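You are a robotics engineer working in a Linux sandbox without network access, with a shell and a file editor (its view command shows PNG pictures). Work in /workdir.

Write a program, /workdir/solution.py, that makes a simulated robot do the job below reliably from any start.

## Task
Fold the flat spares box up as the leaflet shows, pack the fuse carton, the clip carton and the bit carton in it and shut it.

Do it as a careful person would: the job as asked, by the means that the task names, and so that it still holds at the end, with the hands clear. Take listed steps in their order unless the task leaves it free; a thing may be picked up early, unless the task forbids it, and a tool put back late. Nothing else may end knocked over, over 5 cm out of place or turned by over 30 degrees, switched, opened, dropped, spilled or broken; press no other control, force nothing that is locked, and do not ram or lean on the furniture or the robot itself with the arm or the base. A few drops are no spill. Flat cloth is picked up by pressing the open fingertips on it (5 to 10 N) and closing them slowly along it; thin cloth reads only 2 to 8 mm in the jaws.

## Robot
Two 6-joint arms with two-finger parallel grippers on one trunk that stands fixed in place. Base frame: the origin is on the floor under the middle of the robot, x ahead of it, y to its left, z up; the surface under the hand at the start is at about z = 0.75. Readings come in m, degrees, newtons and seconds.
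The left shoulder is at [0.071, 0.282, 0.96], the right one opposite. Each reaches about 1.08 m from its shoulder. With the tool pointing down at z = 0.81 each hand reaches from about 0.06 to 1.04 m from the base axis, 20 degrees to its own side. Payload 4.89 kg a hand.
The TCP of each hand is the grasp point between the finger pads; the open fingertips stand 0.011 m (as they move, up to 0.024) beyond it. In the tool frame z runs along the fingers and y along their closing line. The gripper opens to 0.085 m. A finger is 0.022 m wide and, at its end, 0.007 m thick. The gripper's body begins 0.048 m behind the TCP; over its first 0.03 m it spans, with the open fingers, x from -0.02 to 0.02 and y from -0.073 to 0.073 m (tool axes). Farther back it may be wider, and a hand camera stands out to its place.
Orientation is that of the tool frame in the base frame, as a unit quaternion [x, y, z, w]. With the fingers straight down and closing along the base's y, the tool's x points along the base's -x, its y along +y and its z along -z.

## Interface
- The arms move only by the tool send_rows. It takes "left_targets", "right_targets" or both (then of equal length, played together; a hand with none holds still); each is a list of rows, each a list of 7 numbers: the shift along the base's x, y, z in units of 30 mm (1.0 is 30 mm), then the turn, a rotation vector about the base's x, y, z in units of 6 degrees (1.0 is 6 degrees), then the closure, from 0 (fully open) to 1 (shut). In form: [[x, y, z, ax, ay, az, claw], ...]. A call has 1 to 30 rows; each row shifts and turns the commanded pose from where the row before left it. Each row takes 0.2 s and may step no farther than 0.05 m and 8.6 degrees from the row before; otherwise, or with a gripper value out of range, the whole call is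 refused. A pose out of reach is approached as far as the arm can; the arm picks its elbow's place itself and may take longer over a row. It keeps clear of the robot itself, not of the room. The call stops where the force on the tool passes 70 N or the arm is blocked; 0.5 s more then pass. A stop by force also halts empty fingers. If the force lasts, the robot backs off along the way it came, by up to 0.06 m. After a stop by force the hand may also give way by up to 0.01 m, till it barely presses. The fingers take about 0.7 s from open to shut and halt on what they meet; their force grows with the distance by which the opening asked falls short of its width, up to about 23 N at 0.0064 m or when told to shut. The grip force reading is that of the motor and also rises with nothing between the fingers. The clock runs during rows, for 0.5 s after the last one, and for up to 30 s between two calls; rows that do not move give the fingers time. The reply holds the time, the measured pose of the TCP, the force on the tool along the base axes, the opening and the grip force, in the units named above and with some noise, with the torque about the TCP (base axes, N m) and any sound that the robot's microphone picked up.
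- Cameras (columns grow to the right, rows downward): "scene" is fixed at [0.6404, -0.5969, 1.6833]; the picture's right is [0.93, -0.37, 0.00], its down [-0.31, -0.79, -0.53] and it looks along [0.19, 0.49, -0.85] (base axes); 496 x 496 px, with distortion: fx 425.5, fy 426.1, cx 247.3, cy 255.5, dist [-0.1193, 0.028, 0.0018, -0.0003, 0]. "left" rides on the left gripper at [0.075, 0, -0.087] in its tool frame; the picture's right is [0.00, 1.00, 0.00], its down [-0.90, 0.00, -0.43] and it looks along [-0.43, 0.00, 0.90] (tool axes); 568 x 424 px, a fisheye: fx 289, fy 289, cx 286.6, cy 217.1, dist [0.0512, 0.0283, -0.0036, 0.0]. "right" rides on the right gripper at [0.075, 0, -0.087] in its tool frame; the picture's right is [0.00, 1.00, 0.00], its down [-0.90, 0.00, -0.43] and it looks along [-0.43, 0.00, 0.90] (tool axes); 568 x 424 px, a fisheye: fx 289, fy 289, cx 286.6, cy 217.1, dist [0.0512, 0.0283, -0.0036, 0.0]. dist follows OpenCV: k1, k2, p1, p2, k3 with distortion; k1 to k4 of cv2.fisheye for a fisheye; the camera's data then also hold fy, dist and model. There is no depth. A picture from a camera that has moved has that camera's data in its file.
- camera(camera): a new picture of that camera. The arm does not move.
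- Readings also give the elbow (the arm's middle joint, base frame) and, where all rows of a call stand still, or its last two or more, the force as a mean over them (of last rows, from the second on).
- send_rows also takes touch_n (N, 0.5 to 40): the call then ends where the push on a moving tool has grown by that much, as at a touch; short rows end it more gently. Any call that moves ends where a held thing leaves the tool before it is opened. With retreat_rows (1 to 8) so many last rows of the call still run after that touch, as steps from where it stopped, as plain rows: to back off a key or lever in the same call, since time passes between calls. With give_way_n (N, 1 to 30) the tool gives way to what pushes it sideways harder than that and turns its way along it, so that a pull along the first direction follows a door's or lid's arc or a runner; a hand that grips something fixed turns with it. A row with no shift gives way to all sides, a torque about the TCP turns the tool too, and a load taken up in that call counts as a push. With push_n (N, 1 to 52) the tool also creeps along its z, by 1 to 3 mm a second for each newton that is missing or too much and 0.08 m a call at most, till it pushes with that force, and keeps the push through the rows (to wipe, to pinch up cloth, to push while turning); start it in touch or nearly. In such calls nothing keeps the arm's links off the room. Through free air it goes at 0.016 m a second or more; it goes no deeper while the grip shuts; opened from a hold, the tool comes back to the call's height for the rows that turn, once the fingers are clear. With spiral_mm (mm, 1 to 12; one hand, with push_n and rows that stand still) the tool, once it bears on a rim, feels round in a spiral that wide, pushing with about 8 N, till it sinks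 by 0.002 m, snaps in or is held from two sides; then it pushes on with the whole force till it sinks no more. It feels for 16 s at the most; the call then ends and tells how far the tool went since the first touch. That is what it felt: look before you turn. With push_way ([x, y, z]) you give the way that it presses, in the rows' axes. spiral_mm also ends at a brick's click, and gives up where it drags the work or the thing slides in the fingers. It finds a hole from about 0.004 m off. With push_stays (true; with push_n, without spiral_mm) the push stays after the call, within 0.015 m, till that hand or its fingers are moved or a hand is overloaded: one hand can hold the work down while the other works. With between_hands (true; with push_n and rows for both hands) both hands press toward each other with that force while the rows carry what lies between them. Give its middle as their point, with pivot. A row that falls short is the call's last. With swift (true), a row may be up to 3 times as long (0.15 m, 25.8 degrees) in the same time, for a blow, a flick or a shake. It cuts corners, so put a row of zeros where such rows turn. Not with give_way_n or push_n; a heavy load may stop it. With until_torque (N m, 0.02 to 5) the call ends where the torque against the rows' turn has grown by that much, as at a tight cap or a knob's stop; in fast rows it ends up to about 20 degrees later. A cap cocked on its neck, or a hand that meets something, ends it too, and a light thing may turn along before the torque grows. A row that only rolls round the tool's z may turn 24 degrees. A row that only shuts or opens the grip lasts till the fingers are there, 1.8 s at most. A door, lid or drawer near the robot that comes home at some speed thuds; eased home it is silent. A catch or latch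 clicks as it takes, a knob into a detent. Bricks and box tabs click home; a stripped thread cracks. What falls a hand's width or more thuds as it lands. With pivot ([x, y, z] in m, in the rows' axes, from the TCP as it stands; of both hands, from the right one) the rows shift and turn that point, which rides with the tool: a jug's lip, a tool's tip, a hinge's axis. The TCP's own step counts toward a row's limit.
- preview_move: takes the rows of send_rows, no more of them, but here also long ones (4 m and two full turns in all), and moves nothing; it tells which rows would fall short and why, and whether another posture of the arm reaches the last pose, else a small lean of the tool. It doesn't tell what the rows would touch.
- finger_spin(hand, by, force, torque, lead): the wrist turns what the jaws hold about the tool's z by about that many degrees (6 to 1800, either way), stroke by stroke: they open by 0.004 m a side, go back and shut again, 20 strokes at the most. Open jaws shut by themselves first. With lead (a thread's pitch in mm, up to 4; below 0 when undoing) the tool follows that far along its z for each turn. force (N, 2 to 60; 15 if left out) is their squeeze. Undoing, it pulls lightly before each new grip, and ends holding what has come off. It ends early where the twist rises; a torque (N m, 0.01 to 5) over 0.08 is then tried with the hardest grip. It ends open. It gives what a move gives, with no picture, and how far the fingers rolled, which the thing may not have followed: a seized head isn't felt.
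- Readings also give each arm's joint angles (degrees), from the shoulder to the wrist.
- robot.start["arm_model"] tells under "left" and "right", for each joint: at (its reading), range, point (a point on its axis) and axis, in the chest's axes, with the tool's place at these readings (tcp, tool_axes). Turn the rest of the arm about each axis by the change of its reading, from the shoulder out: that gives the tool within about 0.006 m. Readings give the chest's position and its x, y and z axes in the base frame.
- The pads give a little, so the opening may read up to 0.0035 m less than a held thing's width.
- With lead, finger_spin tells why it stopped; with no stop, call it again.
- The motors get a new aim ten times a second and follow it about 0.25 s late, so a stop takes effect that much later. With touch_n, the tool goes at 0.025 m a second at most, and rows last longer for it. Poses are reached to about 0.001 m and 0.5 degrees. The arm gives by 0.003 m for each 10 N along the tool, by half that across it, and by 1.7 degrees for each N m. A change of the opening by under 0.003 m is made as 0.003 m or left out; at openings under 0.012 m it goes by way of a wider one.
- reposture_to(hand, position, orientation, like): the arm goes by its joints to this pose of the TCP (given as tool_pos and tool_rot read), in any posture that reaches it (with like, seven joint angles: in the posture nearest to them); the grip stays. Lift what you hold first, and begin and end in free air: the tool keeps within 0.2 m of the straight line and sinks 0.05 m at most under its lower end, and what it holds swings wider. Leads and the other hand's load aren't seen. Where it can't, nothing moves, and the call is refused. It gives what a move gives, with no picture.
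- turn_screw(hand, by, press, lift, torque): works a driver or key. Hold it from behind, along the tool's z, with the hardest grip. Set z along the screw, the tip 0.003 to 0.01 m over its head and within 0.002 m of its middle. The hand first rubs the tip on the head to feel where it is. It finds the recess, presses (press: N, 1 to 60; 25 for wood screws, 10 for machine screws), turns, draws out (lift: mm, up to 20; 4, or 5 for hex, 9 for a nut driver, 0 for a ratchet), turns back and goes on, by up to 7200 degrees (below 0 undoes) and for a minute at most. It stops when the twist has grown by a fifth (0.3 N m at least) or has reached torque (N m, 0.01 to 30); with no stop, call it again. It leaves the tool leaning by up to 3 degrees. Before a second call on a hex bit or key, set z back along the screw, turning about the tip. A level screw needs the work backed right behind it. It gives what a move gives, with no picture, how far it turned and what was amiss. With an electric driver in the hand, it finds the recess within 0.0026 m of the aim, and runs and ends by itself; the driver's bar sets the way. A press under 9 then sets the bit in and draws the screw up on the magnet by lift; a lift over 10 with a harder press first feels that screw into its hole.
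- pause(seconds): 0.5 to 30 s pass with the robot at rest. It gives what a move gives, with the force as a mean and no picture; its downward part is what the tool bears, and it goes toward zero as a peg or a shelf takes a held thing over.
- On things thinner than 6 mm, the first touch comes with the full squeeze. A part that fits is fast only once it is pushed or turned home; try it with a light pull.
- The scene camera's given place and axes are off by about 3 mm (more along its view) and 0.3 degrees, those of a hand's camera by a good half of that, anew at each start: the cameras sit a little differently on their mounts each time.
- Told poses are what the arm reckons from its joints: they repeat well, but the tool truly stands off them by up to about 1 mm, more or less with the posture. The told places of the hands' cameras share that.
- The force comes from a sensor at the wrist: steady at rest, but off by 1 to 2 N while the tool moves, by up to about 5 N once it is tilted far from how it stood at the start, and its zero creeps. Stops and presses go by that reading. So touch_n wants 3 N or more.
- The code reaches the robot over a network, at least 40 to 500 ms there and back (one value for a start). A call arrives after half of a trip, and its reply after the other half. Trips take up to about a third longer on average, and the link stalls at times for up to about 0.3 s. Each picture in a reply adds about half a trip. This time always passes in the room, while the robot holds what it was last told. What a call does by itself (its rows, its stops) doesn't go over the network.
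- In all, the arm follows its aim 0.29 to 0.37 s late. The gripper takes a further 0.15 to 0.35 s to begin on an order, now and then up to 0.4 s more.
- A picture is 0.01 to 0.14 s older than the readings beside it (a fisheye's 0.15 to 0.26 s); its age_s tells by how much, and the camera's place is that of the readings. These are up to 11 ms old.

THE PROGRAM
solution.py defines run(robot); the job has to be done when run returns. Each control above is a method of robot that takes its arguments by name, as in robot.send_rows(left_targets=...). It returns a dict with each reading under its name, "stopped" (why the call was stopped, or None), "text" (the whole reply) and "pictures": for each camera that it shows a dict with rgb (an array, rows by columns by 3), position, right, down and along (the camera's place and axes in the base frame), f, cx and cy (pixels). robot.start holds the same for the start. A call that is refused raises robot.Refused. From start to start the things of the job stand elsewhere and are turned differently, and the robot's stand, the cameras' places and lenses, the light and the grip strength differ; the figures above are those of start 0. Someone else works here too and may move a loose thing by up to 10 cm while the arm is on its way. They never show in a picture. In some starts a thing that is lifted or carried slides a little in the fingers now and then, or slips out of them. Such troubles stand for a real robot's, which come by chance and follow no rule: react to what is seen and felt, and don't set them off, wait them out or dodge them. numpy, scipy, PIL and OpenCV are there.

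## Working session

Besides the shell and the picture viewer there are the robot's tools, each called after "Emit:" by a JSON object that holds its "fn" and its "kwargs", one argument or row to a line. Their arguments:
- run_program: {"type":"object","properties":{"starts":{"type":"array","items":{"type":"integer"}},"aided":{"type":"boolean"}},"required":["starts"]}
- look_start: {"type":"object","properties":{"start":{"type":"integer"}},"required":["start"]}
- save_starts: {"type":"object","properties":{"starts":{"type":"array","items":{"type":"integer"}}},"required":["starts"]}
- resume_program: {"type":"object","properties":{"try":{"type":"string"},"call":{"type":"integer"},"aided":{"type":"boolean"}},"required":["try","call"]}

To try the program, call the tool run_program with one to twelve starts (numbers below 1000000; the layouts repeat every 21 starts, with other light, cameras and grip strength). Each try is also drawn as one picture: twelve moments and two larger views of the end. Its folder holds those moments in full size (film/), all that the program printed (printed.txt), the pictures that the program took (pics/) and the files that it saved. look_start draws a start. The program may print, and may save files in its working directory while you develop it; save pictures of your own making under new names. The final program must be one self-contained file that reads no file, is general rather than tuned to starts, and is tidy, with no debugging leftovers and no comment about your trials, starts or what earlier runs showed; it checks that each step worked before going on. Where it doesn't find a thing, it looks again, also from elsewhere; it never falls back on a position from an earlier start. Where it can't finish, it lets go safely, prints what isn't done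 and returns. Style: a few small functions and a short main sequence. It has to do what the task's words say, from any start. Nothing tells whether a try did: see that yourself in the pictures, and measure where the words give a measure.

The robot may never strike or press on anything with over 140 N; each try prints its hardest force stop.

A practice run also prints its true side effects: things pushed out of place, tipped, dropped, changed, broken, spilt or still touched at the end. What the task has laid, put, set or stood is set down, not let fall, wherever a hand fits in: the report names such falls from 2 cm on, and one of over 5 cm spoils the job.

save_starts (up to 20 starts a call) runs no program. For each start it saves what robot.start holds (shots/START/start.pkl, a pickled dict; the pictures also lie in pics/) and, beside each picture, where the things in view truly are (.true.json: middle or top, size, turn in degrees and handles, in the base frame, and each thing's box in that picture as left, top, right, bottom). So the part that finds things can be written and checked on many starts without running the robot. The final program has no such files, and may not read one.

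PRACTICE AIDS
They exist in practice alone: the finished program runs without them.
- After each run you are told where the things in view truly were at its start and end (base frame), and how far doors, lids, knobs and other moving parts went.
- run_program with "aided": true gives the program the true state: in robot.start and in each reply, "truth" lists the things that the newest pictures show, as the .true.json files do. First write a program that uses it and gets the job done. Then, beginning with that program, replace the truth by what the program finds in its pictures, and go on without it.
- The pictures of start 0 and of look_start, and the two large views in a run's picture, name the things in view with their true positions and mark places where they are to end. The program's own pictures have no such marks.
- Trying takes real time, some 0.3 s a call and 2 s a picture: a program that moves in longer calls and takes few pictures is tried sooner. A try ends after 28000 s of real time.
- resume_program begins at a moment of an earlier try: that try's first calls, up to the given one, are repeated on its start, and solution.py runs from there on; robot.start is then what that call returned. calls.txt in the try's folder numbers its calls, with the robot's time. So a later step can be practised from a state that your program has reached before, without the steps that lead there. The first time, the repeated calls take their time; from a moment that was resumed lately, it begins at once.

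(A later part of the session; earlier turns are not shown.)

```bash
cd /workdir && cat parts.txt && cat mk.py && cat src/rig.py
```

```text
src/rig.py src/see.py src/fold.py src/dbg.py src/main0.py
#!/usr/bin/env python3
import sys,json,os,py_compile
res=None
if len(sys.argv)>2:
    aims=json.load(open(f'runs/{sys.argv[1]}/aims.json')).get(sys.argv[-1])
    res=(int(sys.argv[2]),aims); print('aims' if aims else 'no aims')
parts=open('parts.txt').read().split()
open('solution.py','w').write(''.join(open(p).read()+(f'\nRESUME={res}\n' if p.endswith('dbg.py') else '') for p in parts))
py_compile.compile('solution.py',doraise=True)
import cv2
import numpy as np
from scipy.spatial.transform import Rotation

# Lengths are in mm and angles in degrees; heights count from the table top.
TABLE = 750.0
HANDS = ("left", "right")
SIDE = {"left": 1, "right": -1}
OTHER = {"left": "right", "right": "left"}
DOWN = Rotation.from_quat([0, 1, 0, 0])
SHOULDER = {"left": np.array([60, 420]), "right": np.array([60, -420])}
REACH = 890
PAD = (11, 7.5)  # half the width and half the thickness of the shut fingertips
HOVER = 110


class Failed(Exception):
    """A step did not work and cannot be made good."""


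def way(angle):
    return np.array([np.cos(np.radians(angle)), np.sin(np.radians(angle))])


def turned(xy, angle):
    c, s = way(angle)
    return np.asarray(xy, float) @ np.array([[c, s], [-s, c]])


def wrap(angle):
    return (angle + 180) % 360 - 180


def to_base(frame, points):
    """Points of a frame (x, y, heading) that lies on the table, in the robot's axes."""
    points = np.array(points, float)
    points[..., :2] = turned(points[..., :2], frame[2]) + frame[:2]
    return points


def to_frame(frame, points):
    points = np.array(points, float)
    points[..., :2] = turned(points[..., :2] - frame[:2], -frame[2])
    return points


# A pose is [x, y, z of the middle of the fingertips, lean of the wrist toward x and y, spin, gap].
def attitude(p):
    lean = Rotation.from_rotvec([-p[4], p[3], 0], degrees=True)
    return lean * Rotation.from_euler("z", p[5], degrees=True) * DOWN


def tip_reach(gap):
    """How far the fingertips stand beyond the TCP."""
    return np.sqrt(57.5 ** 2 - (gap / 2 - 5.7) ** 2) - 33


def tcp(p):
    return p[:3] - attitude(p).apply([0, 0, tip_reach(p[6])])


def heel(p):
    """How far the lowest corner of the shut fingertips lies under their middle."""
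    return np.abs(attitude(p).as_matrix()[2, :2]) @ PAD


def pose(frame, point, spin=0, lean=(0, 0), gap=0, off=0):
    """The pose that puts the fingertip spot `off` along the closing line at a point of the frame."""
    p = np.array([*to_base(frame, point), *turned(lean, frame[2]), spin + frame[2], gap], float)
    p[:3] -= attitude(p).apply([0, off, 0])
    return p


def changed(p, z=None, gap=None, by=(0, 0, 0)):
    p = p.copy()
    p[:3] += by
    p[2] = p[2] if z is None else z
    p[6] = p[6] if gap is None else gap
    return p


class Rig:
    """Both arms, led through lists of poses."""

    def __init__(self, robot):
        self.robot = robot
        self.reply = robot.start
        self.aim = {h: np.zeros(7) for h in HANDS}
        self.aim = {h: self.at(h) for h in HANDS}

    def at(self, hand):
        turn = Rotation.from_quat(self.reply[hand + "_tool_rot"])
        gap = 1000 * self.reply[hand + "_finger_gap"]
        along = turn.apply([0, 0, 1])
        tip = 1000 * np.array(self.reply[hand + "_tool_pos"]) + along * tip_reach(gap) - [0, 0, TABLE]
        lean = -along[:2] / (np.hypot(*along[:2]) + 1e-9) * np.degrees(np.arccos(np.clip(-along[2], -1, 1)))
        p = np.array([*tip, *lean, self.aim[hand][5], gap])
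        p[5] += (attitude(p).inv() * turn).as_rotvec(degrees=True) @ [0, 0, -1]
        return p

    def force(self, hand):
        return np.array(self.reply[hand + "_ft_force"])

    def go(self, hand, *poses, **how):
        return self.move({hand: poses}, **how)

    def move(self, paths, step=40, wait=0, touch=None):
        """Lead the hands through their poses together, `step` mm a row; tells whether a touch ended it."""
        paths = {h: np.atleast_2d(p) for h, p in paths.items()}
        track = {h: [self.aim[h]] for h in paths}
        for i in range(max(map(len, paths.values()))):
            legs = {h: (track[h][-1], p[min(i, len(p) - 1)]) for h, p in paths.items()}
            n = max(max(np.linalg.norm(tcp(b) - tcp(a)) / step, (np.hypot(*(b - a)[3:5]) + abs(b - a)[5]) / 8, 1)
                    for a, b in legs.values())
            for h, (a, b) in legs.items():
                track[h] += list(np.linspace(a, b, int(np.ceil(n - 1e-6)) + 1)[1:])
        track = {h: t + t[-1:] * wait for h, t in track.items()}
        extra = {"touch_n": touch} if touch else {}
        for i in range(0, max(map(len, track.values())) - 1, 30):
            part = {h: t[i:i + 31] for h, t in track.items()}
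            rows = {h + "_targets": list(map(self.row, t, t[1:])) for h, t in part.items()}
            self.reply = self.robot.send_rows(**rows, **extra)
            self.aim.update({h: t[-1] for h, t in part.items()})
            stop = self.reply["stopped"]
            if stop or "out of reach" in self.reply["text"]:
                self.aim.update({h: changed(self.at(h), gap=self.aim[h][6]) for h in (HANDS if stop else part)})
                if touch and stop and "as much as was asked" in stop:
                    return True
                raise Failed(stop or "a pose is out of reach")
        return False

    @staticmethod
    def row(a, b):
        turn = (attitude(b) * attitude(a).inv()).as_rotvec(degrees=True)
        return [float(v) for v in (*(tcp(b) - tcp(a)) / 30, *turn / 6, np.clip(1 - b[6] / 85, 0, 1))]

    def pause(self, seconds):
        self.reply = self.robot.pause(seconds=seconds)

    def picture(self, camera):
        return self.robot.camera(camera=camera)["pictures"][camera]
```

```bash
cd /workdir && cat src/see.py && cat src/fold.py
```

```text
# ---------------------------------------------------------------- the things, in their own frames
# The box's frame lies in the middle of its bottom, with x toward the lid; outlines give the half with y > 0.
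MID = 1.4  # half the card's thickness
BLANK = [(-190, 0), (-190, 82), (-142.5, 84), (-143.5, 125), (-123, 134.5), (120, 134.5), (139.5, 125), (140, 90),
         (148, 97), (160, 107), (175, 116), (189, 123), (277, 123), (292, 84), (300, 77), (339.5, 65), (339.5, 0)]
MIDDLE = np.array([75.0, 0])
BOARD = 9
CARTONS = {"clip": (75, 46, 21), "fuse": (60, 44, 20), "bit": (70, 40, 19)}
SLOTS = {"clip": (-42, 0), "fuse": (20, -36), "bit": (20, 36)}


def outline(half, bottom, top, spacing=12):
    """Rows of x, y, outward normal, bottom and top along an outline and its mirror image."""
    rows = []
    for a, b in zip(np.array(half, float), np.array(half[1:], float)):
        length = np.linalg.norm(b - a)
        n = max(round(length / spacing), 1)
        rows += [(*(a + (b - a) * (i + 0.5) / n), *turned((b - a) / length, 90), bottom, top) for i in range(n)]
    return np.vstack([rows, np.array(rows) * [1, -1, 1, -1, 1, 1]])


def look(rig, x, y, height=230, apart=170):
    """Raise both hands on either side of a spot and take their pictures."""
    poses = {h: pose(np.zeros(3), (min(x, 740), y + SIDE[h] * apart, height), -90 * SIDE[h]) for h in HANDS}
    rig.move({h: [changed(rig.aim[h], z=max(rig.aim[h][2], HOVER)), p] for h, p in poses.items()}, wait=2)
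    return [rig.picture(h) for h in HANDS]


# ---------------------------------------------------------------- laying the blank out
def reaching(hand, p):
    """The pose, leant toward the shoulder as far as the reach asks, with its lowest edge kept at its height."""
    out = p[:2] - SHOULDER[hand]
    lean = np.clip((np.linalg.norm(out) - REACH) / 4.5, 0, 15)
    p = np.array([*p[:3], *(-lean * out / np.linalg.norm(out)), *p[5:]])
    return changed(p, by=(0, 0, heel(p)))


def cage(frame, corner, front_hand, z=-2, slack=0):
    """Shut fingers in one front corner of the blank (1 left, -1 right) and in the notch across from it."""
    points = {front_hand: (-151.5 - slack, corner * (95.5 + slack), z),
              OTHER[front_hand]: (148 + 0.6 * slack, -corner * (115 + 1.4 * slack), z)}
    return {h: reaching(h, pose(frame, p, 90 * SIDE[front_hand])) for h, p in points.items()}


def slide_path(start, goal, cartons):
    """Frames from start to goal along the gentlest bow that keeps the blank off the cartons and their board."""
    t = np.linspace(0, 1, 31)[:, None]
    headings = start[2] + t * (goal[2] - start[2])
    middles = (1 - t) * to_base(start, MIDDLE) + t * to_base(goal, MIDDLE)
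    rim = outline(BLANK, 0, 0)[:, :2]

    def bowed(bow):
        bent = middles - [0, bow] * np.minimum(np.minimum(4 * t, 2 - 2 * t), 1)
        return np.array([[*(m - turned(MIDDLE, h[0])), h[0]] for m, h in zip(bent, headings)])

    def room(path):
        return min(np.linalg.norm(to_base(f, rim) - c[:2], axis=1).min() for f in path[3:] for c in cartons)

    return max(map(bowed, range(0, 61, 10)), key=lambda path: min(room(path), 80))


def slide_blank(rig, frame, goal, edge, cartons):
    """Cage the blank between the fingers and slide it to the goal, or half way round if it is out of reach."""
    front_hand = "right" if frame[2] > 0 else "left"
    corner = SIDE[front_hand]
    if frame[2] < -95:
        corner, middle = -corner, (edge + 170, to_base(frame, MIDDLE)[1] - 30)
        goal = np.array([*(middle - turned(MIDDLE, -75)), -75])
    held = lambda f, z=-2, slack=0: cage(f, corner, front_hand, z, slack)
    path = [held(f) for f in slide_path(frame, goal, cartons)]
    for hand in HANDS:
        if path[0][hand][0] < edge + 15:
            for p in path:
                p[hand][2] += 3 * (edge - 25 < p[hand][0] < edge)
    first = {h: changed(p, z=path[0][h][2]) for h, p in held(frame, slack=7).items()}
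    rig.move({h: [held(frame, 90, 7)[h], changed(p, z=12)] for h, p in first.items()})
    rig.move({h: [first[h], first[h], path[0][h]] for h in HANDS}, step=4)
    rig.move({h: [p[h] for p in path] for h in HANDS})
    rig.move(held(goal, 0, 4), step=3)
    rig.move(held(goal, 90, 4))


# ---------------------------------------------------------------- folding
def hold_down(rig, hand, frame, point, lean):
    """Press the card on the table with the shut fingers."""
    p = pose(frame, (*point, 0), -90 * SIDE[hand], lean)
    rig.go(hand, changed(p, z=HOVER), changed(p, z=14))
    rig.go(hand, changed(p, z=heel(p) - 7), step=5)
    if rig.force(hand)[2] < 10:
        raise Failed("the card is not held down")


def crease(rig, hand, frame, hinge, out, arm, top):
    """Fold a panel that overhangs the table up from below, past where it is to stay, and let it spring back."""
    spin = (out + 45 * SIDE[hand]) % 180 - 90 - 45 * SIDE[hand]

    def at(angle):
        c, s = way(angle)
        p = pose(frame, (*(hinge + way(out) * (arm * c + MID * s)), MID + arm * s - MID * c), spin,
                 way(out) * np.interp(angle, [110, 170], [45, 15]))
        up = attitude(p).apply([0, PAD[1], 0])
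        return changed(p, by=-up * np.sign(up[2]))

    under = changed(at(0), by=(0, 0, -24))
    outside = changed(under, by=(*way(out + frame[2]) * 28, 8))
    rest = int(0.4 * top)
    rig.go(hand, changed(outside, z=HOVER), outside, outside, under)
    rig.go(hand, *map(at, [*range(-10, top, 10), top]), step=8)
    rig.pause(5.5)
    rig.go(hand, *map(at, [*range(top - 15, rest, -15), rest]), changed(at(rest), z=HOVER))


def fold_ear(rig, hand, frame, end, top):
    """Sweep an ear (end 1 at the back, -1 at the front) round into the tray."""
    def at(angle, z=20):
        c, s = way(angle)
        off = MID + PAD[1] * abs(s) + PAD[0] * abs(c)
        return pose(frame, (end * (83.2 + 40 * c + off * s), SIDE[hand] * (87 + off * c - 40 * s), z), -90 * SIDE[hand])

    rig.go(hand, at(-45, HOVER), at(-45))
    rig.go(hand, *map(at, range(-30, top + 1, 10)), step=10)
    rig.pause(3)
    rig.go(hand, *map(at, range(top - 20, 55, -15)), at(55), at(55, HOVER))


def roll_front(rig, frame):
    """Raise the front wall with the open left hand and roll the inner wall over the ears."""
    def at(wall, inner):
        lean = np.interp(inner, [35, 100], [35, 0])
        c, s = way(inner or wall)
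        top = way(np.interp(inner, [0, 90, 150], [0, 55, 65]))
        if inner:
            x, z = -84.6 + 6.9 * top[1] + 32 * s - MID * c, 50.4 + 6.9 * top[0] + 32 * c + MID * s
        else:
            x, z = -84.6 - 85 * c - MID * s, MID + 85 * s - MID * c
        gap = 46 if inner <= 90 else min(46, x + 87)
        return pose(frame, (x, 35, z), -90, (-lean, 0), gap, gap / 2 + np.interp(inner + lean, [80, 100], [PAD[1], 0]))

    under = changed(at(0, 0), by=(-8, 0, -38))
    outside = changed(under, by=(-28, 0, 20))
    rig.go("left", changed(outside, z=HOVER), outside, outside, under)
    rig.go("left", *[at(a, 0) for a in range(-15, 91, 5)], *[at(90, a) for a in range(5, 121, 5)], wait=1)


def lock_front(rig, frame):
    """Pinch the inner wall home, low down, then press its top till the tabs click."""
    for gap, z in ((42, 29), (38, 20), (33, 13), (28, 9), (24, 9), (19, 11), (14, 13), (10, 14), (0, 15)):
        rig.go("left", pose(frame, (-87 + max(gap, 10) / 2, 35, z), -90, gap=gap), step=3, wait=3)
    pinched = rig.at("left")[6]
    rig.go("left", changed(rig.aim["left"], gap=30), wait=5)
    top = pose(frame, (-82, 35, 70), -90)
    rig.go("left", changed(rig.aim["left"], z=70), top, wait=3)
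    rig.go("left", changed(top, z=54))
    rig.go("left", changed(top, z=46), step=2, wait=3)
    clicked = "click" in rig.reply["text"]
    rig.go("left", changed(top, z=HOVER))
    if pinched > 12 or not clicked:
        raise Failed("the front wall has not locked")


# ---------------------------------------------------------------- moving the tray
def take_wall(rig, grip):
    """Take the tray by a side wall with the right hand."""
    above = changed(grip, gap=24, by=attitude(grip).apply([0, 0, -42]))
    rig.go("right", changed(above, z=HOVER), above)
    if rig.go("right", changed(grip, gap=24), touch=10):
        raise Failed("the fingers have missed the side wall")
    rig.go("right", grip, wait=4)
    if not 1 < rig.at("right")[6] < 7:
        raise Failed("the side wall is not in the fingers")


def leave_wall(rig):
    grip = changed(rig.aim["right"], z=23, gap=24)
    rig.go("right", grip, wait=4)
    above = changed(grip, by=attitude(grip).apply([0, 0, -55]))
    rig.go("right", above, changed(above, z=HOVER, gap=0))


def drag_tray(rig, frames, point, spin):
    take_wall(rig, pose(frames[0], (*point, 22), spin))
    rig.go("right", *[pose(f, (*point, 23.5), spin) for f in frames], step=20)
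    leave_wall(rig)


# ---------------------------------------------------------------- packing and shutting
def put_carton(rig, carton, width, tray, slot):
    """Take a carton across its width with the left hand and set it down in the tray."""
    grip = pose(carton, (0, 0, BOARD + 3), gap=width + 18)
    rig.go("left", changed(grip, z=42))
    if rig.go("left", grip, touch=8):
        raise Failed("the fingers have met something beside the carton")
    rig.go("left", changed(grip, gap=width - 8), wait=5)
    if abs(rig.at("left")[6] - width) > 4:
        raise Failed("the carton is not in the fingers")
    above = pose(tray, (*slot, 68), -90, gap=width - 8)
    rig.go("left", changed(rig.aim["left"], z=68), changed(rig.aim["left"], z=68), above, above, changed(above, z=30))
    rig.go("left", changed(above, z=0), touch=4)
    rig.go("left", changed(rig.aim["left"], gap=width + 10), wait=4)
    rig.go("left", changed(rig.aim["left"], z=HOVER))


def shut_lid(rig, tray):
    """The left hand swings the lid over; the right holds the tray, then bends the flap in behind the front wall."""
    def lid(angle):
        c, s = way(angle)
        arm = np.interp(angle, [60, 110, 135, 180], [148, 65, 65, 61])
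        arm, z = (arm + 49, MID) if angle <= 90 else (arm, 50.4)
        lean = np.interp(angle, [0, 40, 110, 170], [30, 45, 45, 0])
        return pose(tray, (-86.6 - arm * c - MID * s, 30, z + arm * s - MID * c), -90, (-lean, 0), 0, PAD[1])

    def flap(x, z=57):
        return pose(tray, (x + PAD[0], -20, z), 180, (np.interp(x, [76, 98], [15, 5]), 0))

    take_wall(rig, pose(tray, (55, -86.5, 24), 180, (25, 0)))
    rig.go("right", changed(rig.aim["right"], z=20), step=2)
    under = changed(lid(0), by=(0, 0, -26))
    outside = changed(under, by=(-50, 0, 8))
    rig.go("left", changed(outside, z=130), outside, outside, under)
    rig.go("left", *map(lid, range(0, 136, 5)), step=10, wait=2)
    leave_wall(rig)
    rig.go("right", changed(flap(125, 100), by=(0, -60, 0)), flap(125))
    rig.go("left", *map(lid, [140, 145, 150, 155, 160, 165]), step=5, wait=2)
    rig.go("right", flap(105), flap(77), step=3, wait=2)
    rig.go("left", lid(168), lid(171), lid(174), step=2, wait=2)
    rig.go("right", flap(100, 59), flap(120, HOVER), step=10)
    rig.go("left", lid(178), lid(181.5), step=2, wait=5)
    rig.go("left", changed(lid(180), z=HOVER), step=10)
```

```bash
cd /workdir && cat src/dbg.py && cat src/main0.py && cat lay.py && cat src/cam.py
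```

```text
# ---------------------------------------------------------------- development aids
import json
np.set_printoptions(precision=1,suppress=True,linewidth=200)
EDGE=[500,560,500,550,555,600,605,605,500,600,505,650,550,550,510,655,500,500,605,600]
STARTS=[(644,-203),(707,-218),(739,-137),(793,-38),(735,-228),(839,-285),(760,-192),(808,-271),(732,-191),(776,-40),(675,-280),(781,-181),(714,-246),(696,-68),(727,-243),(837,-130),(679,-65),(671,-169),(839,-47),(765,-51)]
TRUTH={}; FRESH=set(); NCALL=[0]; RIG=[]; LAST=[None]; KEPT=[]; PICS=[]; NPIC=[0]
AB={'left side':'L','right side':'R','left front ear':'lf','right front ear':'rf','left back ear':'lb','right back ear':'rb','front wall':'F','wall top':'T','inner wall':'I','back wall':'B','lid':'lid','left lid wing':'lw','right lid wing':'rw','lid flap':'fl'}
def _note(r):
    FRESH.clear()
    for t in r.get('truth') or []:
        n=t['name'].replace('flat spares box','').strip() or 'box'
        if n in TRUTH and (n=='box' or 'carton' in n):
            d=np.linalg.norm(np.array(t['centre'])-TRUTH[n]['centre'])
            if d>.012: print(f'   ~{NCALL[0]} {n} {TRUTH[n]["centre"]}{TRUTH[n]["yaw"]:.0f} -> {t["centre"]}{t["yaw"]:.0f}',file=LOG,flush=True)
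        TRUTH[n]=t; FRESH.add(n)
LOG=open('long.txt','w')
class Spy:
    def __init__(s,robot): s._r=robot; s.start=robot.start; s.Refused=robot.Refused; _note(robot.start)
    def __getattr__(s,n):
        f=getattr(s._r,n)
        def call(**k):
            r=f(**k); NCALL[0]+=1; _note(r)
            if n=='camera': PICS.append((NCALL[0],k['camera'],NPIC[0])); NPIC[0]+=1
            else:
                ex=[l for l in r['text'].split('\n') if l and not any(l.startswith(a) for a in ('time_s','left_','right_','chest','left joints allow','right joints allow','stops so far'))]
                if ex: print(f'   !{NCALL[0]}',' | '.join(ex)[:300],file=LOG,flush=True)
                if RIG: RIG[0].reply=r; log(RIG[0],'',LAST[0],file=LOG)
            return r
        return call
def keep(tag):
    KEPT.append(dict(tag=tag,pics=list(PICS),truth=dict(TRUTH),fresh=list(FRESH))); PICS.clear()
    json.dump(KEPT,open('looks.json','w'))
def true_frame():
    b=TRUTH['box']; return np.array([b['centre'][0]*1000,b['centre'][1]*1000,wrap(b['yaw']+90)])
def log(g,tag,fr=None,hands=HANDS,file=None):
    fr=np.zeros(3) if fr is None else fr
    o=f'{NCALL[0]:3d} {tag:7s}'
    for h in hands:
        p=g.at(h); f=g.force(h); f[:2]=turned(f[:2],-fr[2]); o+=f' {h[0]}{to_frame(fr,p[:3])}g{p[6]:.0f} f{f}'
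    if 'box' in FRESH:
        b=TRUTH['box']; t=true_frame(); o+=' box(%.0f,%.0f,%.0f,h%.0f,t%.0f)'%(*to_frame(fr,t[:2]),b['centre'][2]*1000-751,wrap(t[2]-fr[2]),b['tilt'])
    o+=' '+' '.join(f"{a}={TRUTH[n]['now']:.0f}" for n,a in AB.items() if n in FRESH and abs(TRUTH[n]['now'])>1.5)
    print(o,file=file or LOG,flush=True)
    if tag in('fail','shut'): print(o)
AIMS={}
_move=Rig.move; _init=Rig.__init__; _pause=Rig.pause
def _keep(g):
    AIMS[NCALL[0]]={h:[float(v) for v in g.aim[h]] for h in HANDS}; json.dump(AIMS,open('aims.json','w'))
def _m(g,*a,**k):
    try: return _move(g,*a,**k)
    finally: _keep(g)
def _p(g,*a,**k):
    _pause(g,*a,**k); _keep(g)
def _i(g,robot):
    _init(g,robot)
    if RESUME: NCALL[0]=RESUME[0]
    if RESUME and RESUME[1]: g.aim={h:np.array(v) for h,v in RESUME[1].items()}
Rig.move=_m; Rig.__init__=_i; Rig.pause=_p


def flipped(frame):
    return np.array([*frame[:2], wrap(frame[2] + 180)])
def see(rig,tag,fr,dx=0):
    look(rig,fr[0]+dx,fr[1]); keep(tag); f=true_frame(); log(rig,tag,None,[]); return f
def true_carton(name):
    t=TRUTH[name+' carton']; return np.array([t['centre'][0]*1000,t['centre'][1]*1000,(t['yaw']+170)%180-170])
def run(robot):
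    rig=Rig(Spy(robot)); RIG.append(rig)
    try: job(rig)
    except Failed as e:
        print('FAILED',e); log(rig,'fail',LAST[0]); rig.picture('scene')
def job(rig):
    look(rig,720,-25,410,200); keep('survey'); fr=true_frame()
    edge=EDGE[np.argmin(np.linalg.norm(np.array(STARTS)-fr[:2],axis=1))]
    cartons=[true_carton(n) for n in CARTONS]
    goal=np.array([edge+22,min(-80,min(c[1] for c in cartons)-215),0])
    for i in range(3):
        slide_blank(rig,fr,goal,edge,cartons); fr=see(rig,'blank',goal,50); print('off',fr-goal)
        if abs(fr[0]-goal[0]-3)<18 and abs(fr[2])<4: break
    for h in HANDS:
        rig.go(h,changed(rig.aim[h],z=230)*[1,1,1,1,1,-1,1],wait=2); rig.picture(h); keep('rev'); rig.go(h,rig.aim[h]*[1,1,1,1,1,-1,1])
    hold={'right':((25,-25),(10,-20)),'left':((10,25),(0,22))}
    hold_down(rig,'right',fr,*hold['right']); crease(rig,'left',fr,(-62,86.5),90,35,170); fr=see(rig,'side',fr,50)
    hold_down(rig,'left',fr,*hold['left']); crease(rig,'right',fr,(-62,-86.5),-90,35,170)
    fold_ear(rig,'right',fr,1,160); fold_ear(rig,'right',fr,-1,140); fr=see(rig,'ears',fr,50)
    hold_down(rig,'right',fr,*hold['right']); fold_ear(rig,'left',fr,1,160); fold_ear(rig,'left',fr,-1,140); log(rig,'ears2',fr,[]); LAST[0]=fr
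    roll_front(rig,fr); log(rig,'rolled',fr,['left']); lock_front(rig,fr); fr=see(rig,'tray',fr,50)
    path=[np.array([np.interp(t,[0,.45,1],[fr[0],edge+50,edge+225]),fr[1],fr[2]+t*(-180-fr[2])]) for t in np.linspace(0,1,37)]
    drag_tray(rig,path,(50,86.5),180); fr=flipped(see(rig,'turned',path[-1],-80))
    hold_down(rig,'right',fr,(-205,-15),(0,-20)); crease(rig,'left',fr,(-255,82),90,30,170); crease(rig,'left',fr,(-298.8,35),180,30,115); fr=flipped(see(rig,'wing',fr,-80))
    hold_down(rig,'left',fr,(-205,15),(0,20)); crease(rig,'right',fr,(-255,-82),-90,30,170); fr=flipped(see(rig,'wings',fr,-80))
    goal=np.array([max(edge+92,680),-75,-10]); drag_tray(rig,[fr,goal],(-50,-86.5),0); fr=flipped(see(rig,'pulled',goal)); LAST[0]=fr
    for n,size in CARTONS.items():
        c=true_carton(n); rig.go('left',pose(c,(0,0,HOVER),gap=size[1]+18),wait=2); rig.picture('left'); keep(n)
        c2=true_carton(n)
        if np.abs(c2-c).max()>3: print('MOVED',n,c,c2); c=c2; rig.go('left',pose(c,(0,0,HOVER),gap=size[1]+18),wait=2); rig.picture('left'); keep(n)
        put_carton(rig,c,size[1],fr,SLOTS[n]); print(n,to_frame(fr,true_carton(n)[:2]),true_carton(n)[2]); fr=flipped(see(rig,'packed',fr))
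    shut_lid(rig,fr); see(rig,'shut',fr)
import json,glob,numpy as np
EDGE=[500,560,500,550,555,600,605,605,500,600,505,650,550,550,510,655,500,500,605,600]
def things(i):
    T={}
    for f in glob.glob(f'shots/{i}/pics/*.true.json'):
        for t in json.load(open(f))['things']: T[t['name']]=t
    return T
HALF=[(-190,82),(-142.5,84),(-143.5,125),(-123,134.5),(120,134.5),(139.5,125),(142,84),(148,97),(160,107),(175,116),(189,123),(277,123),(292,84),(300,77),(339.5,65)]
OUT=np.array(HALF+[(x,-y) for x,y in HALF[::-1]])
def rot(p,a): c,s=np.cos(np.radians(a)),np.sin(np.radians(a)); return np.asarray(p,float)@np.array([[c,s],[-s,c]])
def rect(t): w,h=np.array(t['size'][:2])*500; return rot([(w,h),(-w,h),(-w,-h),(w,-h)],t['yaw'])+np.array(t['centre'][:2])*1000
import numpy as np, cv2, json, pickle
def rays(c, px):
    px=np.asarray(px,float).reshape(-1,1,2)
    K=np.array([[c['f'],0,c['cx']],[0,c['fy'],c['cy']],[0,0,1]])
    d=np.array(c['dist'],float)
    u=(cv2.fisheye.undistortPoints(px,K,d) if c['model']=='fisheye' else cv2.undistortPoints(px,K,d)).reshape(-1,2)
    return u[:,:1]*np.array(c['right'])+u[:,1:]*np.array(c['down'])+np.array(c['along'])
def onz(c,px,z):
    r=rays(c,px); p=np.array(c['position'])
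    return p+r*((z-p[2])/r[:,2:])
def proj(c,P):
    P=np.asarray(P,float); sh=P.shape[:-1]
    q=(P.reshape(-1,3)-np.array(c['position']))@np.array([c['right'],c['down'],c['along']]).T
    d=c['dist']
    if c['model']=='fisheye':
        r=np.hypot(q[:,0],q[:,1])+1e-12; t=np.arctan2(r,q[:,2]); t2=t*t
        s=t*(1+t2*(d[0]+t2*(d[1]+t2*(d[2]+t2*d[3]))))/r
        x,y=q[:,0]*s,q[:,1]*s
    else:
        a,b=q[:,0]/q[:,2],q[:,1]/q[:,2]; r2=a*a+b*b
        k=1+r2*(d[0]+r2*(d[1]+r2*d[4]))
        x=a*k+2*d[2]*a*b+d[3]*(r2+2*a*a); y=b*k+d[2]*(r2+2*b*b)+2*d[3]*a*b
    return np.stack([c['f']*x+c['cx'],c['fy']*y+c['cy']],-1).reshape(*sh,2)
def load(p):
    from PIL import Image
    c=json.load(open(p+'.json')); c['rgb']=np.array(Image.open(p+'.png').convert('RGB')); return c
```

```bash
cd /workdir && cat runs/033_start19/long.txt | cut -c1-260; echo; tail -45 runs/033_start15/long.txt | cut -c1-260
```

```text
  1         l[719.8 174.2 409.9]g0 f[-0.1 -0.2 -0.1] r[ 720.2 -224.5  409.9]g0 f[ 0.1  0.1 -0.4] box(765,-51,0,h-127,t0) 
  4         l[779.3 135.9  11.9]g0 f[ 0.  -0.3  1. ] r[ 773.  -246.6   12.2]g0 f[-0.3 -0.2  0.8] box(765,-51,0,h-127,t0) 
   !5 stopped in row 6 (right hand): the force on the tool passed its limit at 70 N (the readings are from after the stop); the commanded pose is now the measured one
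  5         l[779.2 135.8   0.5]g0 f[ 0.1 -0.2  0.4] r[ 773.6 -246.6   -0.2]g0 f[0.8 0.4 0.7] box(765,-51,0,h-127,t0) 
  5 fail    l[779.2 135.8   0.5]g0 f[ 0.1 -0.2  0.4] r[ 773.6 -246.6   -0.2]g0 f[0.8 0.4 0.7] box(765,-51,0,h-127,t0) 

 39         l[688.5 -57.5   5.2]g0 f[-3.5  1.  16.1] r[ 617.4 -204.5  -29.7]g0 f[-2.2  1.8  0.2] box(680,-78,0,h0,t0) L=92 lf=-37 lb=-37
 40         l[689.5 -56.7   5.7]g0 f[-0.5  2.2 16.5] r[ 619.  -141.3   17.6]g0 f[ -6.7 -14.7  24.2] box(680,-77,1,h0,t1) L=92 R=146 lf=-37 rf=-24 lb=-37 rb=-24
 41         l[690.1 -56.3   5.3]g0 f[ 0.   2.3 15.4] r[ 619.2 -137.5   12.8]g0 f[-1.1 -3.  12.1] box(681,-77,0,h-1,t0) L=92 R=158 lf=-37 rf=-70 lb=-37 rb=-70
 42         l[690.1 -56.4   5.3]g0 f[ 0.1  3.4 16.1] r[ 618.  -184.1  109.9]g0 f[-2.9  1.6 -0.3] box(681,-77,0,h-1,t0) L=92 R=92 lf=-37 rf=-37 lb=-37 rb=-38
 43         l[690.2 -56.6   5.3]g0 f[-0.3  2.5 17. ] r[ 780.8 -203.6   18.9]g0 f[-0.5  0.3  0.3] box(681,-77,0,h-1,t0) L=92 R=92 lf=-37 rf=-37 lb=-37 rb=-38
 44         l[690.  -57.1   5.5]g0 f[ 0.1  2.1 16.1] r[ 730.6 -138.    19. ]g0 f[ 0.1  1.  -0.6] box(681,-78,0,h-1,t0) L=92 R=86 lf=-37 rf=-37 lb=-37 rb=158
 45         l[689.9 -57.2   5.5]g0 f[ 0.5  0.8 16.3] r[ 730.5 -138.    19.8]g0 f[ 0.2  0.7 -0.4] box(681,-78,0,h-1,t0) L=92 R=85 lf=-37 rf=-37 lb=-37 rb=157
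 46         l[689.9 -57.2   5.5]g0 f[ 0.8  0.6 16. ] r[ 796.9 -140.   109.9]g0 f[-0.4  0.5 -0.3] box(681,-78,0,h-1,t0) L=92 R=85 lf=-37 rf=-37 lb=-37 rb=90
 47         l[689.8 -57.2   5.5]g0 f[ 0.2  0.2 16.7] r[ 578.  -203.7   19.1]g0 f[-0.3 -0.2  0.1] box(681,-78,0,h-1,t0) L=92 R=85 lf=-37 rf=-37 lb=-37 rb=90
 48         l[689.8 -57.2   5.5]g0 f[ 0.5  0.5 16.5] r[ 617.1 -128.3   19.1]g0 f[-0.7  0.4 -0.3] box(681,-78,0,h-1,t0) L=92 R=88 lf=-37 rf=140 lb=-37 rb=90
 49         l[689.8 -57.3   5.5]g0 f[ 0.5  0.4 16.1] r[ 617.1 -128.3   19.2]g0 f[-0.5  0.4 -0.1] box(681,-78,0,h-1,t0) L=92 R=88 lf=-37 rf=140 lb=-37 rb=90
 50         l[689.8 -57.3   5.5]g0 f[ 0.6  0.4 15.6] r[ 561.7 -140.9  109. ]g0 f[-0.7  0.4 -1. ] box(681,-78,0,h-1,t0) L=92 R=86 lf=-37 rf=80 lb=-37 rb=90
 51         l[728.2  87.6 229.1]g0 f[-0.3 -0.6  0.1] r[ 729.4 -248.7  229. ]g0 f[-0.2  0.3 -0.2] box(680,-78,0,h-1,t0) L=92 R=86 lf=-37 rf=80 lb=-37 rb=90
 53 ears    box(680,-78,0,h-1,t0) L=92 R=86 lf=-37 rf=80 lb=-37 rb=90
 54         l[728.1  87.5 229. ]g0 f[-0.1 -0.6 -0.2] r[ 705.  -103.7   12.9]g0 f[-2.   2.  -0.1] box(680,-78,0,h-1,t0) L=92 R=86 lf=-37 rf=80 lb=-37 rb=90
 55         l[727.8  87.6 229.3]g0 f[-0.1 -0.8 -0.2] r[ 705.3 -104.     6.2]g0 f[-7.7  1.3 20.2] box(680,-78,0,h-1,t0) L=92 R=86 lf=-37 rf=80 lb=-37 rb=90
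 56         l[782.5  41.4  20. ]g0 f[ 0.  -0.6  0.3] r[ 705.5 -104.     6.2]g0 f[-6.7  1.4 20.7] box(680,-78,0,h-1,t0) L=92 R=86 lf=-37 rf=80 lb=-37 rb=90
 57         l[730.4 -23.1  19.2]g0 f[ 0.3 -1.3  0.4] r[ 705.7 -103.9    6.2]g0 f[-6.5  1.4 20. ] box(681,-78,0,h-1,t0) L=87 R=86 lf=-37 rf=80 lb=154 rb=90
 58         l[730.5 -23.   19. ]g0 f[ 0.4 -1.2  0.2] r[ 705.8 -103.8    6.3]g0 f[-5.6  1.4 19.6] box(681,-78,0,h-1,t0) L=87 R=86 lf=-37 rf=80 lb=154 rb=90
 59         l[797.9 -21.7 109.2]g0 f[ 0.  -0.6  0.1] r[ 705.9 -103.8    6.3]g0 f[-5.5  1.8 20.1] box(681,-78,0,h-1,t0) L=86 R=86 lf=-37 rf=80 lb=88 rb=90
 60         l[579.6  45.2  18.9]g0 f[-0.1 -0.7  0.6] r[ 706.  -103.8    6.3]g0 f[-5.1  2.1 20.3] box(681,-78,0,h-1,t0) L=86 R=86 lf=-37 rf=80 lb=88 rb=90
 61         l[617.7 -31.4  18.4]g0 f[-0.4 -1.1  0. ] r[ 706.2 -103.8    6.3]g0 f[-4.9  1.5 19.9] box(681,-78,0,h-1,t0) L=90 R=86 lf=136 rf=80 lb=88 rb=90
 62         l[617.6 -31.3  18.5]g0 f[-0.2 -0.8  0. ] r[ 706.3 -103.7    6.3]g0 f[-4.5  1.5 19.6] box(681,-78,0,h-1,t0) L=90 R=86 lf=136 rf=80 lb=88 rb=90
 63         l[562.9 -17.5 108.3]g0 f[ 0.1 -0.5 -0.3] r[ 706.3 -103.7    6.3]g0 f[-3.9  1.3 19.2] box(681,-78,0,h-1,t0) L=87 R=86 lf=77 rf=80 lb=88 rb=90
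 63 ears2   box(1,0,0,h0,t0) L=87 R=86 lf=77 rf=80 lb=88 rb=90
 64         l[-203.2   30.5  -56.7]g46 f[-0.5  0.9 -0.2] r[ 27.2 -25.2   6.1]g0 f[-4.2  1.7 20.2] box(1,0,0,h0,t0) L=87 R=86 lf=77 rf=80 lb=88 rb=90
 65         l[-89.3  30.4  65.8]g46 f[-3.5  0.5  3.1] r[ 29.  -25.8   6.2]g0 f[ 1.8  1.1 17.8] box(5,0,0,h0,t0) L=82 R=84 lf=93 rf=93 lb=88 rb=90 F=91 T=17 I=12
 66         l[-68.3  30.9  39.8]g38 f[0.5 0.1 5.6] r[ 28.8 -25.8   6.1]g0 f[ 1.2  0.9 17.9] box(5,0,0,h0,t0) L=90 R=90 lf=94 rf=94 lb=88 rb=90 F=91 T=96 I=14
 66 rolled  l[-68.3  30.9  39.8]g38 f[0.5 0.1 5.6] box(5,0,0,h0,t0) L=90 R=90 lf=94 rf=94 lb=88 rb=90 F=91 T=96 I=14
 67         l[-65.   30.8  31. ]g45 f[ 2.1 -2.1  6.2] r[ 28.6 -25.6   6.1]g0 f[ 1.   1.2 18.3] box(5,0,0,h0,t0) L=90 R=90 lf=92 rf=92 lb=88 rb=90 F=91 T=98 I=22
 68         l[-66.4  30.9  21.3]g42 f[2.8 0.5 6. ] r[ 28.4 -25.6   6.1]g0 f[ 0.2  1.3 18.5] box(4,0,0,h0,t0) L=90 R=91 lf=90 rf=90 lb=88 rb=90 F=90 T=99 I=43
 69         l[-68.7  30.8  16.3]g38 f[ 3.3 -2.1  9.1] r[ 28.2 -25.7   6.3]g0 f[-0.4  1.  18.5] box(4,0,0,h0,t0) L=90 R=91 lf=90 rf=90 lb=88 rb=90 F=90 T=98 I=58
 70         l[-69.5  30.6  16.3]g38 f[ 5.9 -1.8 13.7] r[ 27.9 -25.6   6.3]g0 f[-1.   1.9 18. ] box(4,0,0,h0,t0) L=90 R=91 lf=90 rf=90 lb=88 rb=90 F=89 T=98 I=60
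 71         l[-70.5  30.8  16.3]g38 f[ 8.2 -1.3 14.5] r[ 27.7 -25.3   6.2]g0 f[-2.   1.9 18.7] box(3,0,0,h0,t0) L=90 R=91 lf=90 rf=90 lb=88 rb=90 F=89 T=98 I=61
 72         l[-72.4  30.5  18.6]g34 f[ 9.8 -1.3 14.6] r[ 27.2 -25.1   6.2]g0 f[-3.6  2.6 19.4] box(2,1,0,h0,t0) L=90 R=91 lf=90 rf=90 lb=88 rb=90 F=89 T=98 I=61
 73         l[-77.8  30.3  21. ]g20 f[ 0.9  0.  18.9] r[ 26.7 -25.2   6.1]g0 f[-3.6  2.8 18.8] box(2,1,0,h1,t0) L=90 R=91 lf=90 rf=90 lb=88 rb=90 F=89 T=97 I=63
 74         l[-78.   30.4  20.9]g19 f[ 5.7 -1.8 16.1] r[ 26.5 -25.1   6.1]g0 f[-4.   2.6 19.6] box(2,1,0,h1,t0) L=90 R=91 lf=90 rf=90 lb=88 rb=90 F=89 T=95 I=65
 75         l[-78.3  30.5  20.8]g19 f[ 3.9 -1.  14.4] r[ 26.5 -25.1   6.1]g0 f[-4.3  2.4 19.6] box(2,1,0,h1,t0) L=90 R=91 lf=90 rf=90 lb=88 rb=90 F=89 T=94 I=66
 76         l[-81.   31.5  14.3]g30 f[ 1.8 -0.9  3.9] r[ 26.6 -25.    6.1]g0 f[-4.9  2.6 19.9] box(2,1,0,h1,t0) L=90 R=91 lf=90 rf=90 lb=88 rb=90 F=89 T=96 I=64
 77         l[-83.2  30.6  69.2]g8 f[-1.9 -0.8  2. ] r[ 26.5 -25.1   6.1]g0 f[-5.   2.2 19.6] box(2,1,0,h1,t0) L=90 R=90 lf=87 rf=87 lb=88 rb=90 F=47 T=58 I=35
 78         l[-82.5  30.8  54. ]g0 f[ 0.6 -0.4  2. ] r[ 26.6 -25.1   6.1]g0 f[-4.8  2.5 20.2] box(2,1,0,h1,t0) L=90 R=90 lf=86 rf=86 lb=88 rb=90 F=30 T=79 I=46
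 79         l[-81.   30.5  50.8]g0 f[-0.4  0.6 13.1] r[ 26.6 -25.2   6.1]g0 f[-4.2  2.1 19.1] box(2,0,0,h1,t0) L=91 R=91 lf=87 rf=87 lb=88 rb=90 F=29 T=79 I=49
   !80 stopped in row 2 (left hand): the held thing left the tool; the commanded pose is now the measured one
 80         l[-82.2  30.9 107.5]g0 f[ 0.  -0.6 -0.1] r[ 26.9 -25.    7. ]g0 f[-2.8  1.4  2.5] box(2,0,0,h1,t0) L=90 R=91 lf=87 rf=87 lb=88 rb=90 F=40 T=57 I=37
 80 fail    l[-82.2  30.9 107.5]g0 f[ 0.  -0.6 -0.1] r[ 26.9 -25.    7. ]g0 f[-2.8  1.4  2.5] box(2,0,0,h1,t0) L=90 R=91 lf=87 rf=87 lb=88 rb=90 F=40 T=57 I=37
```

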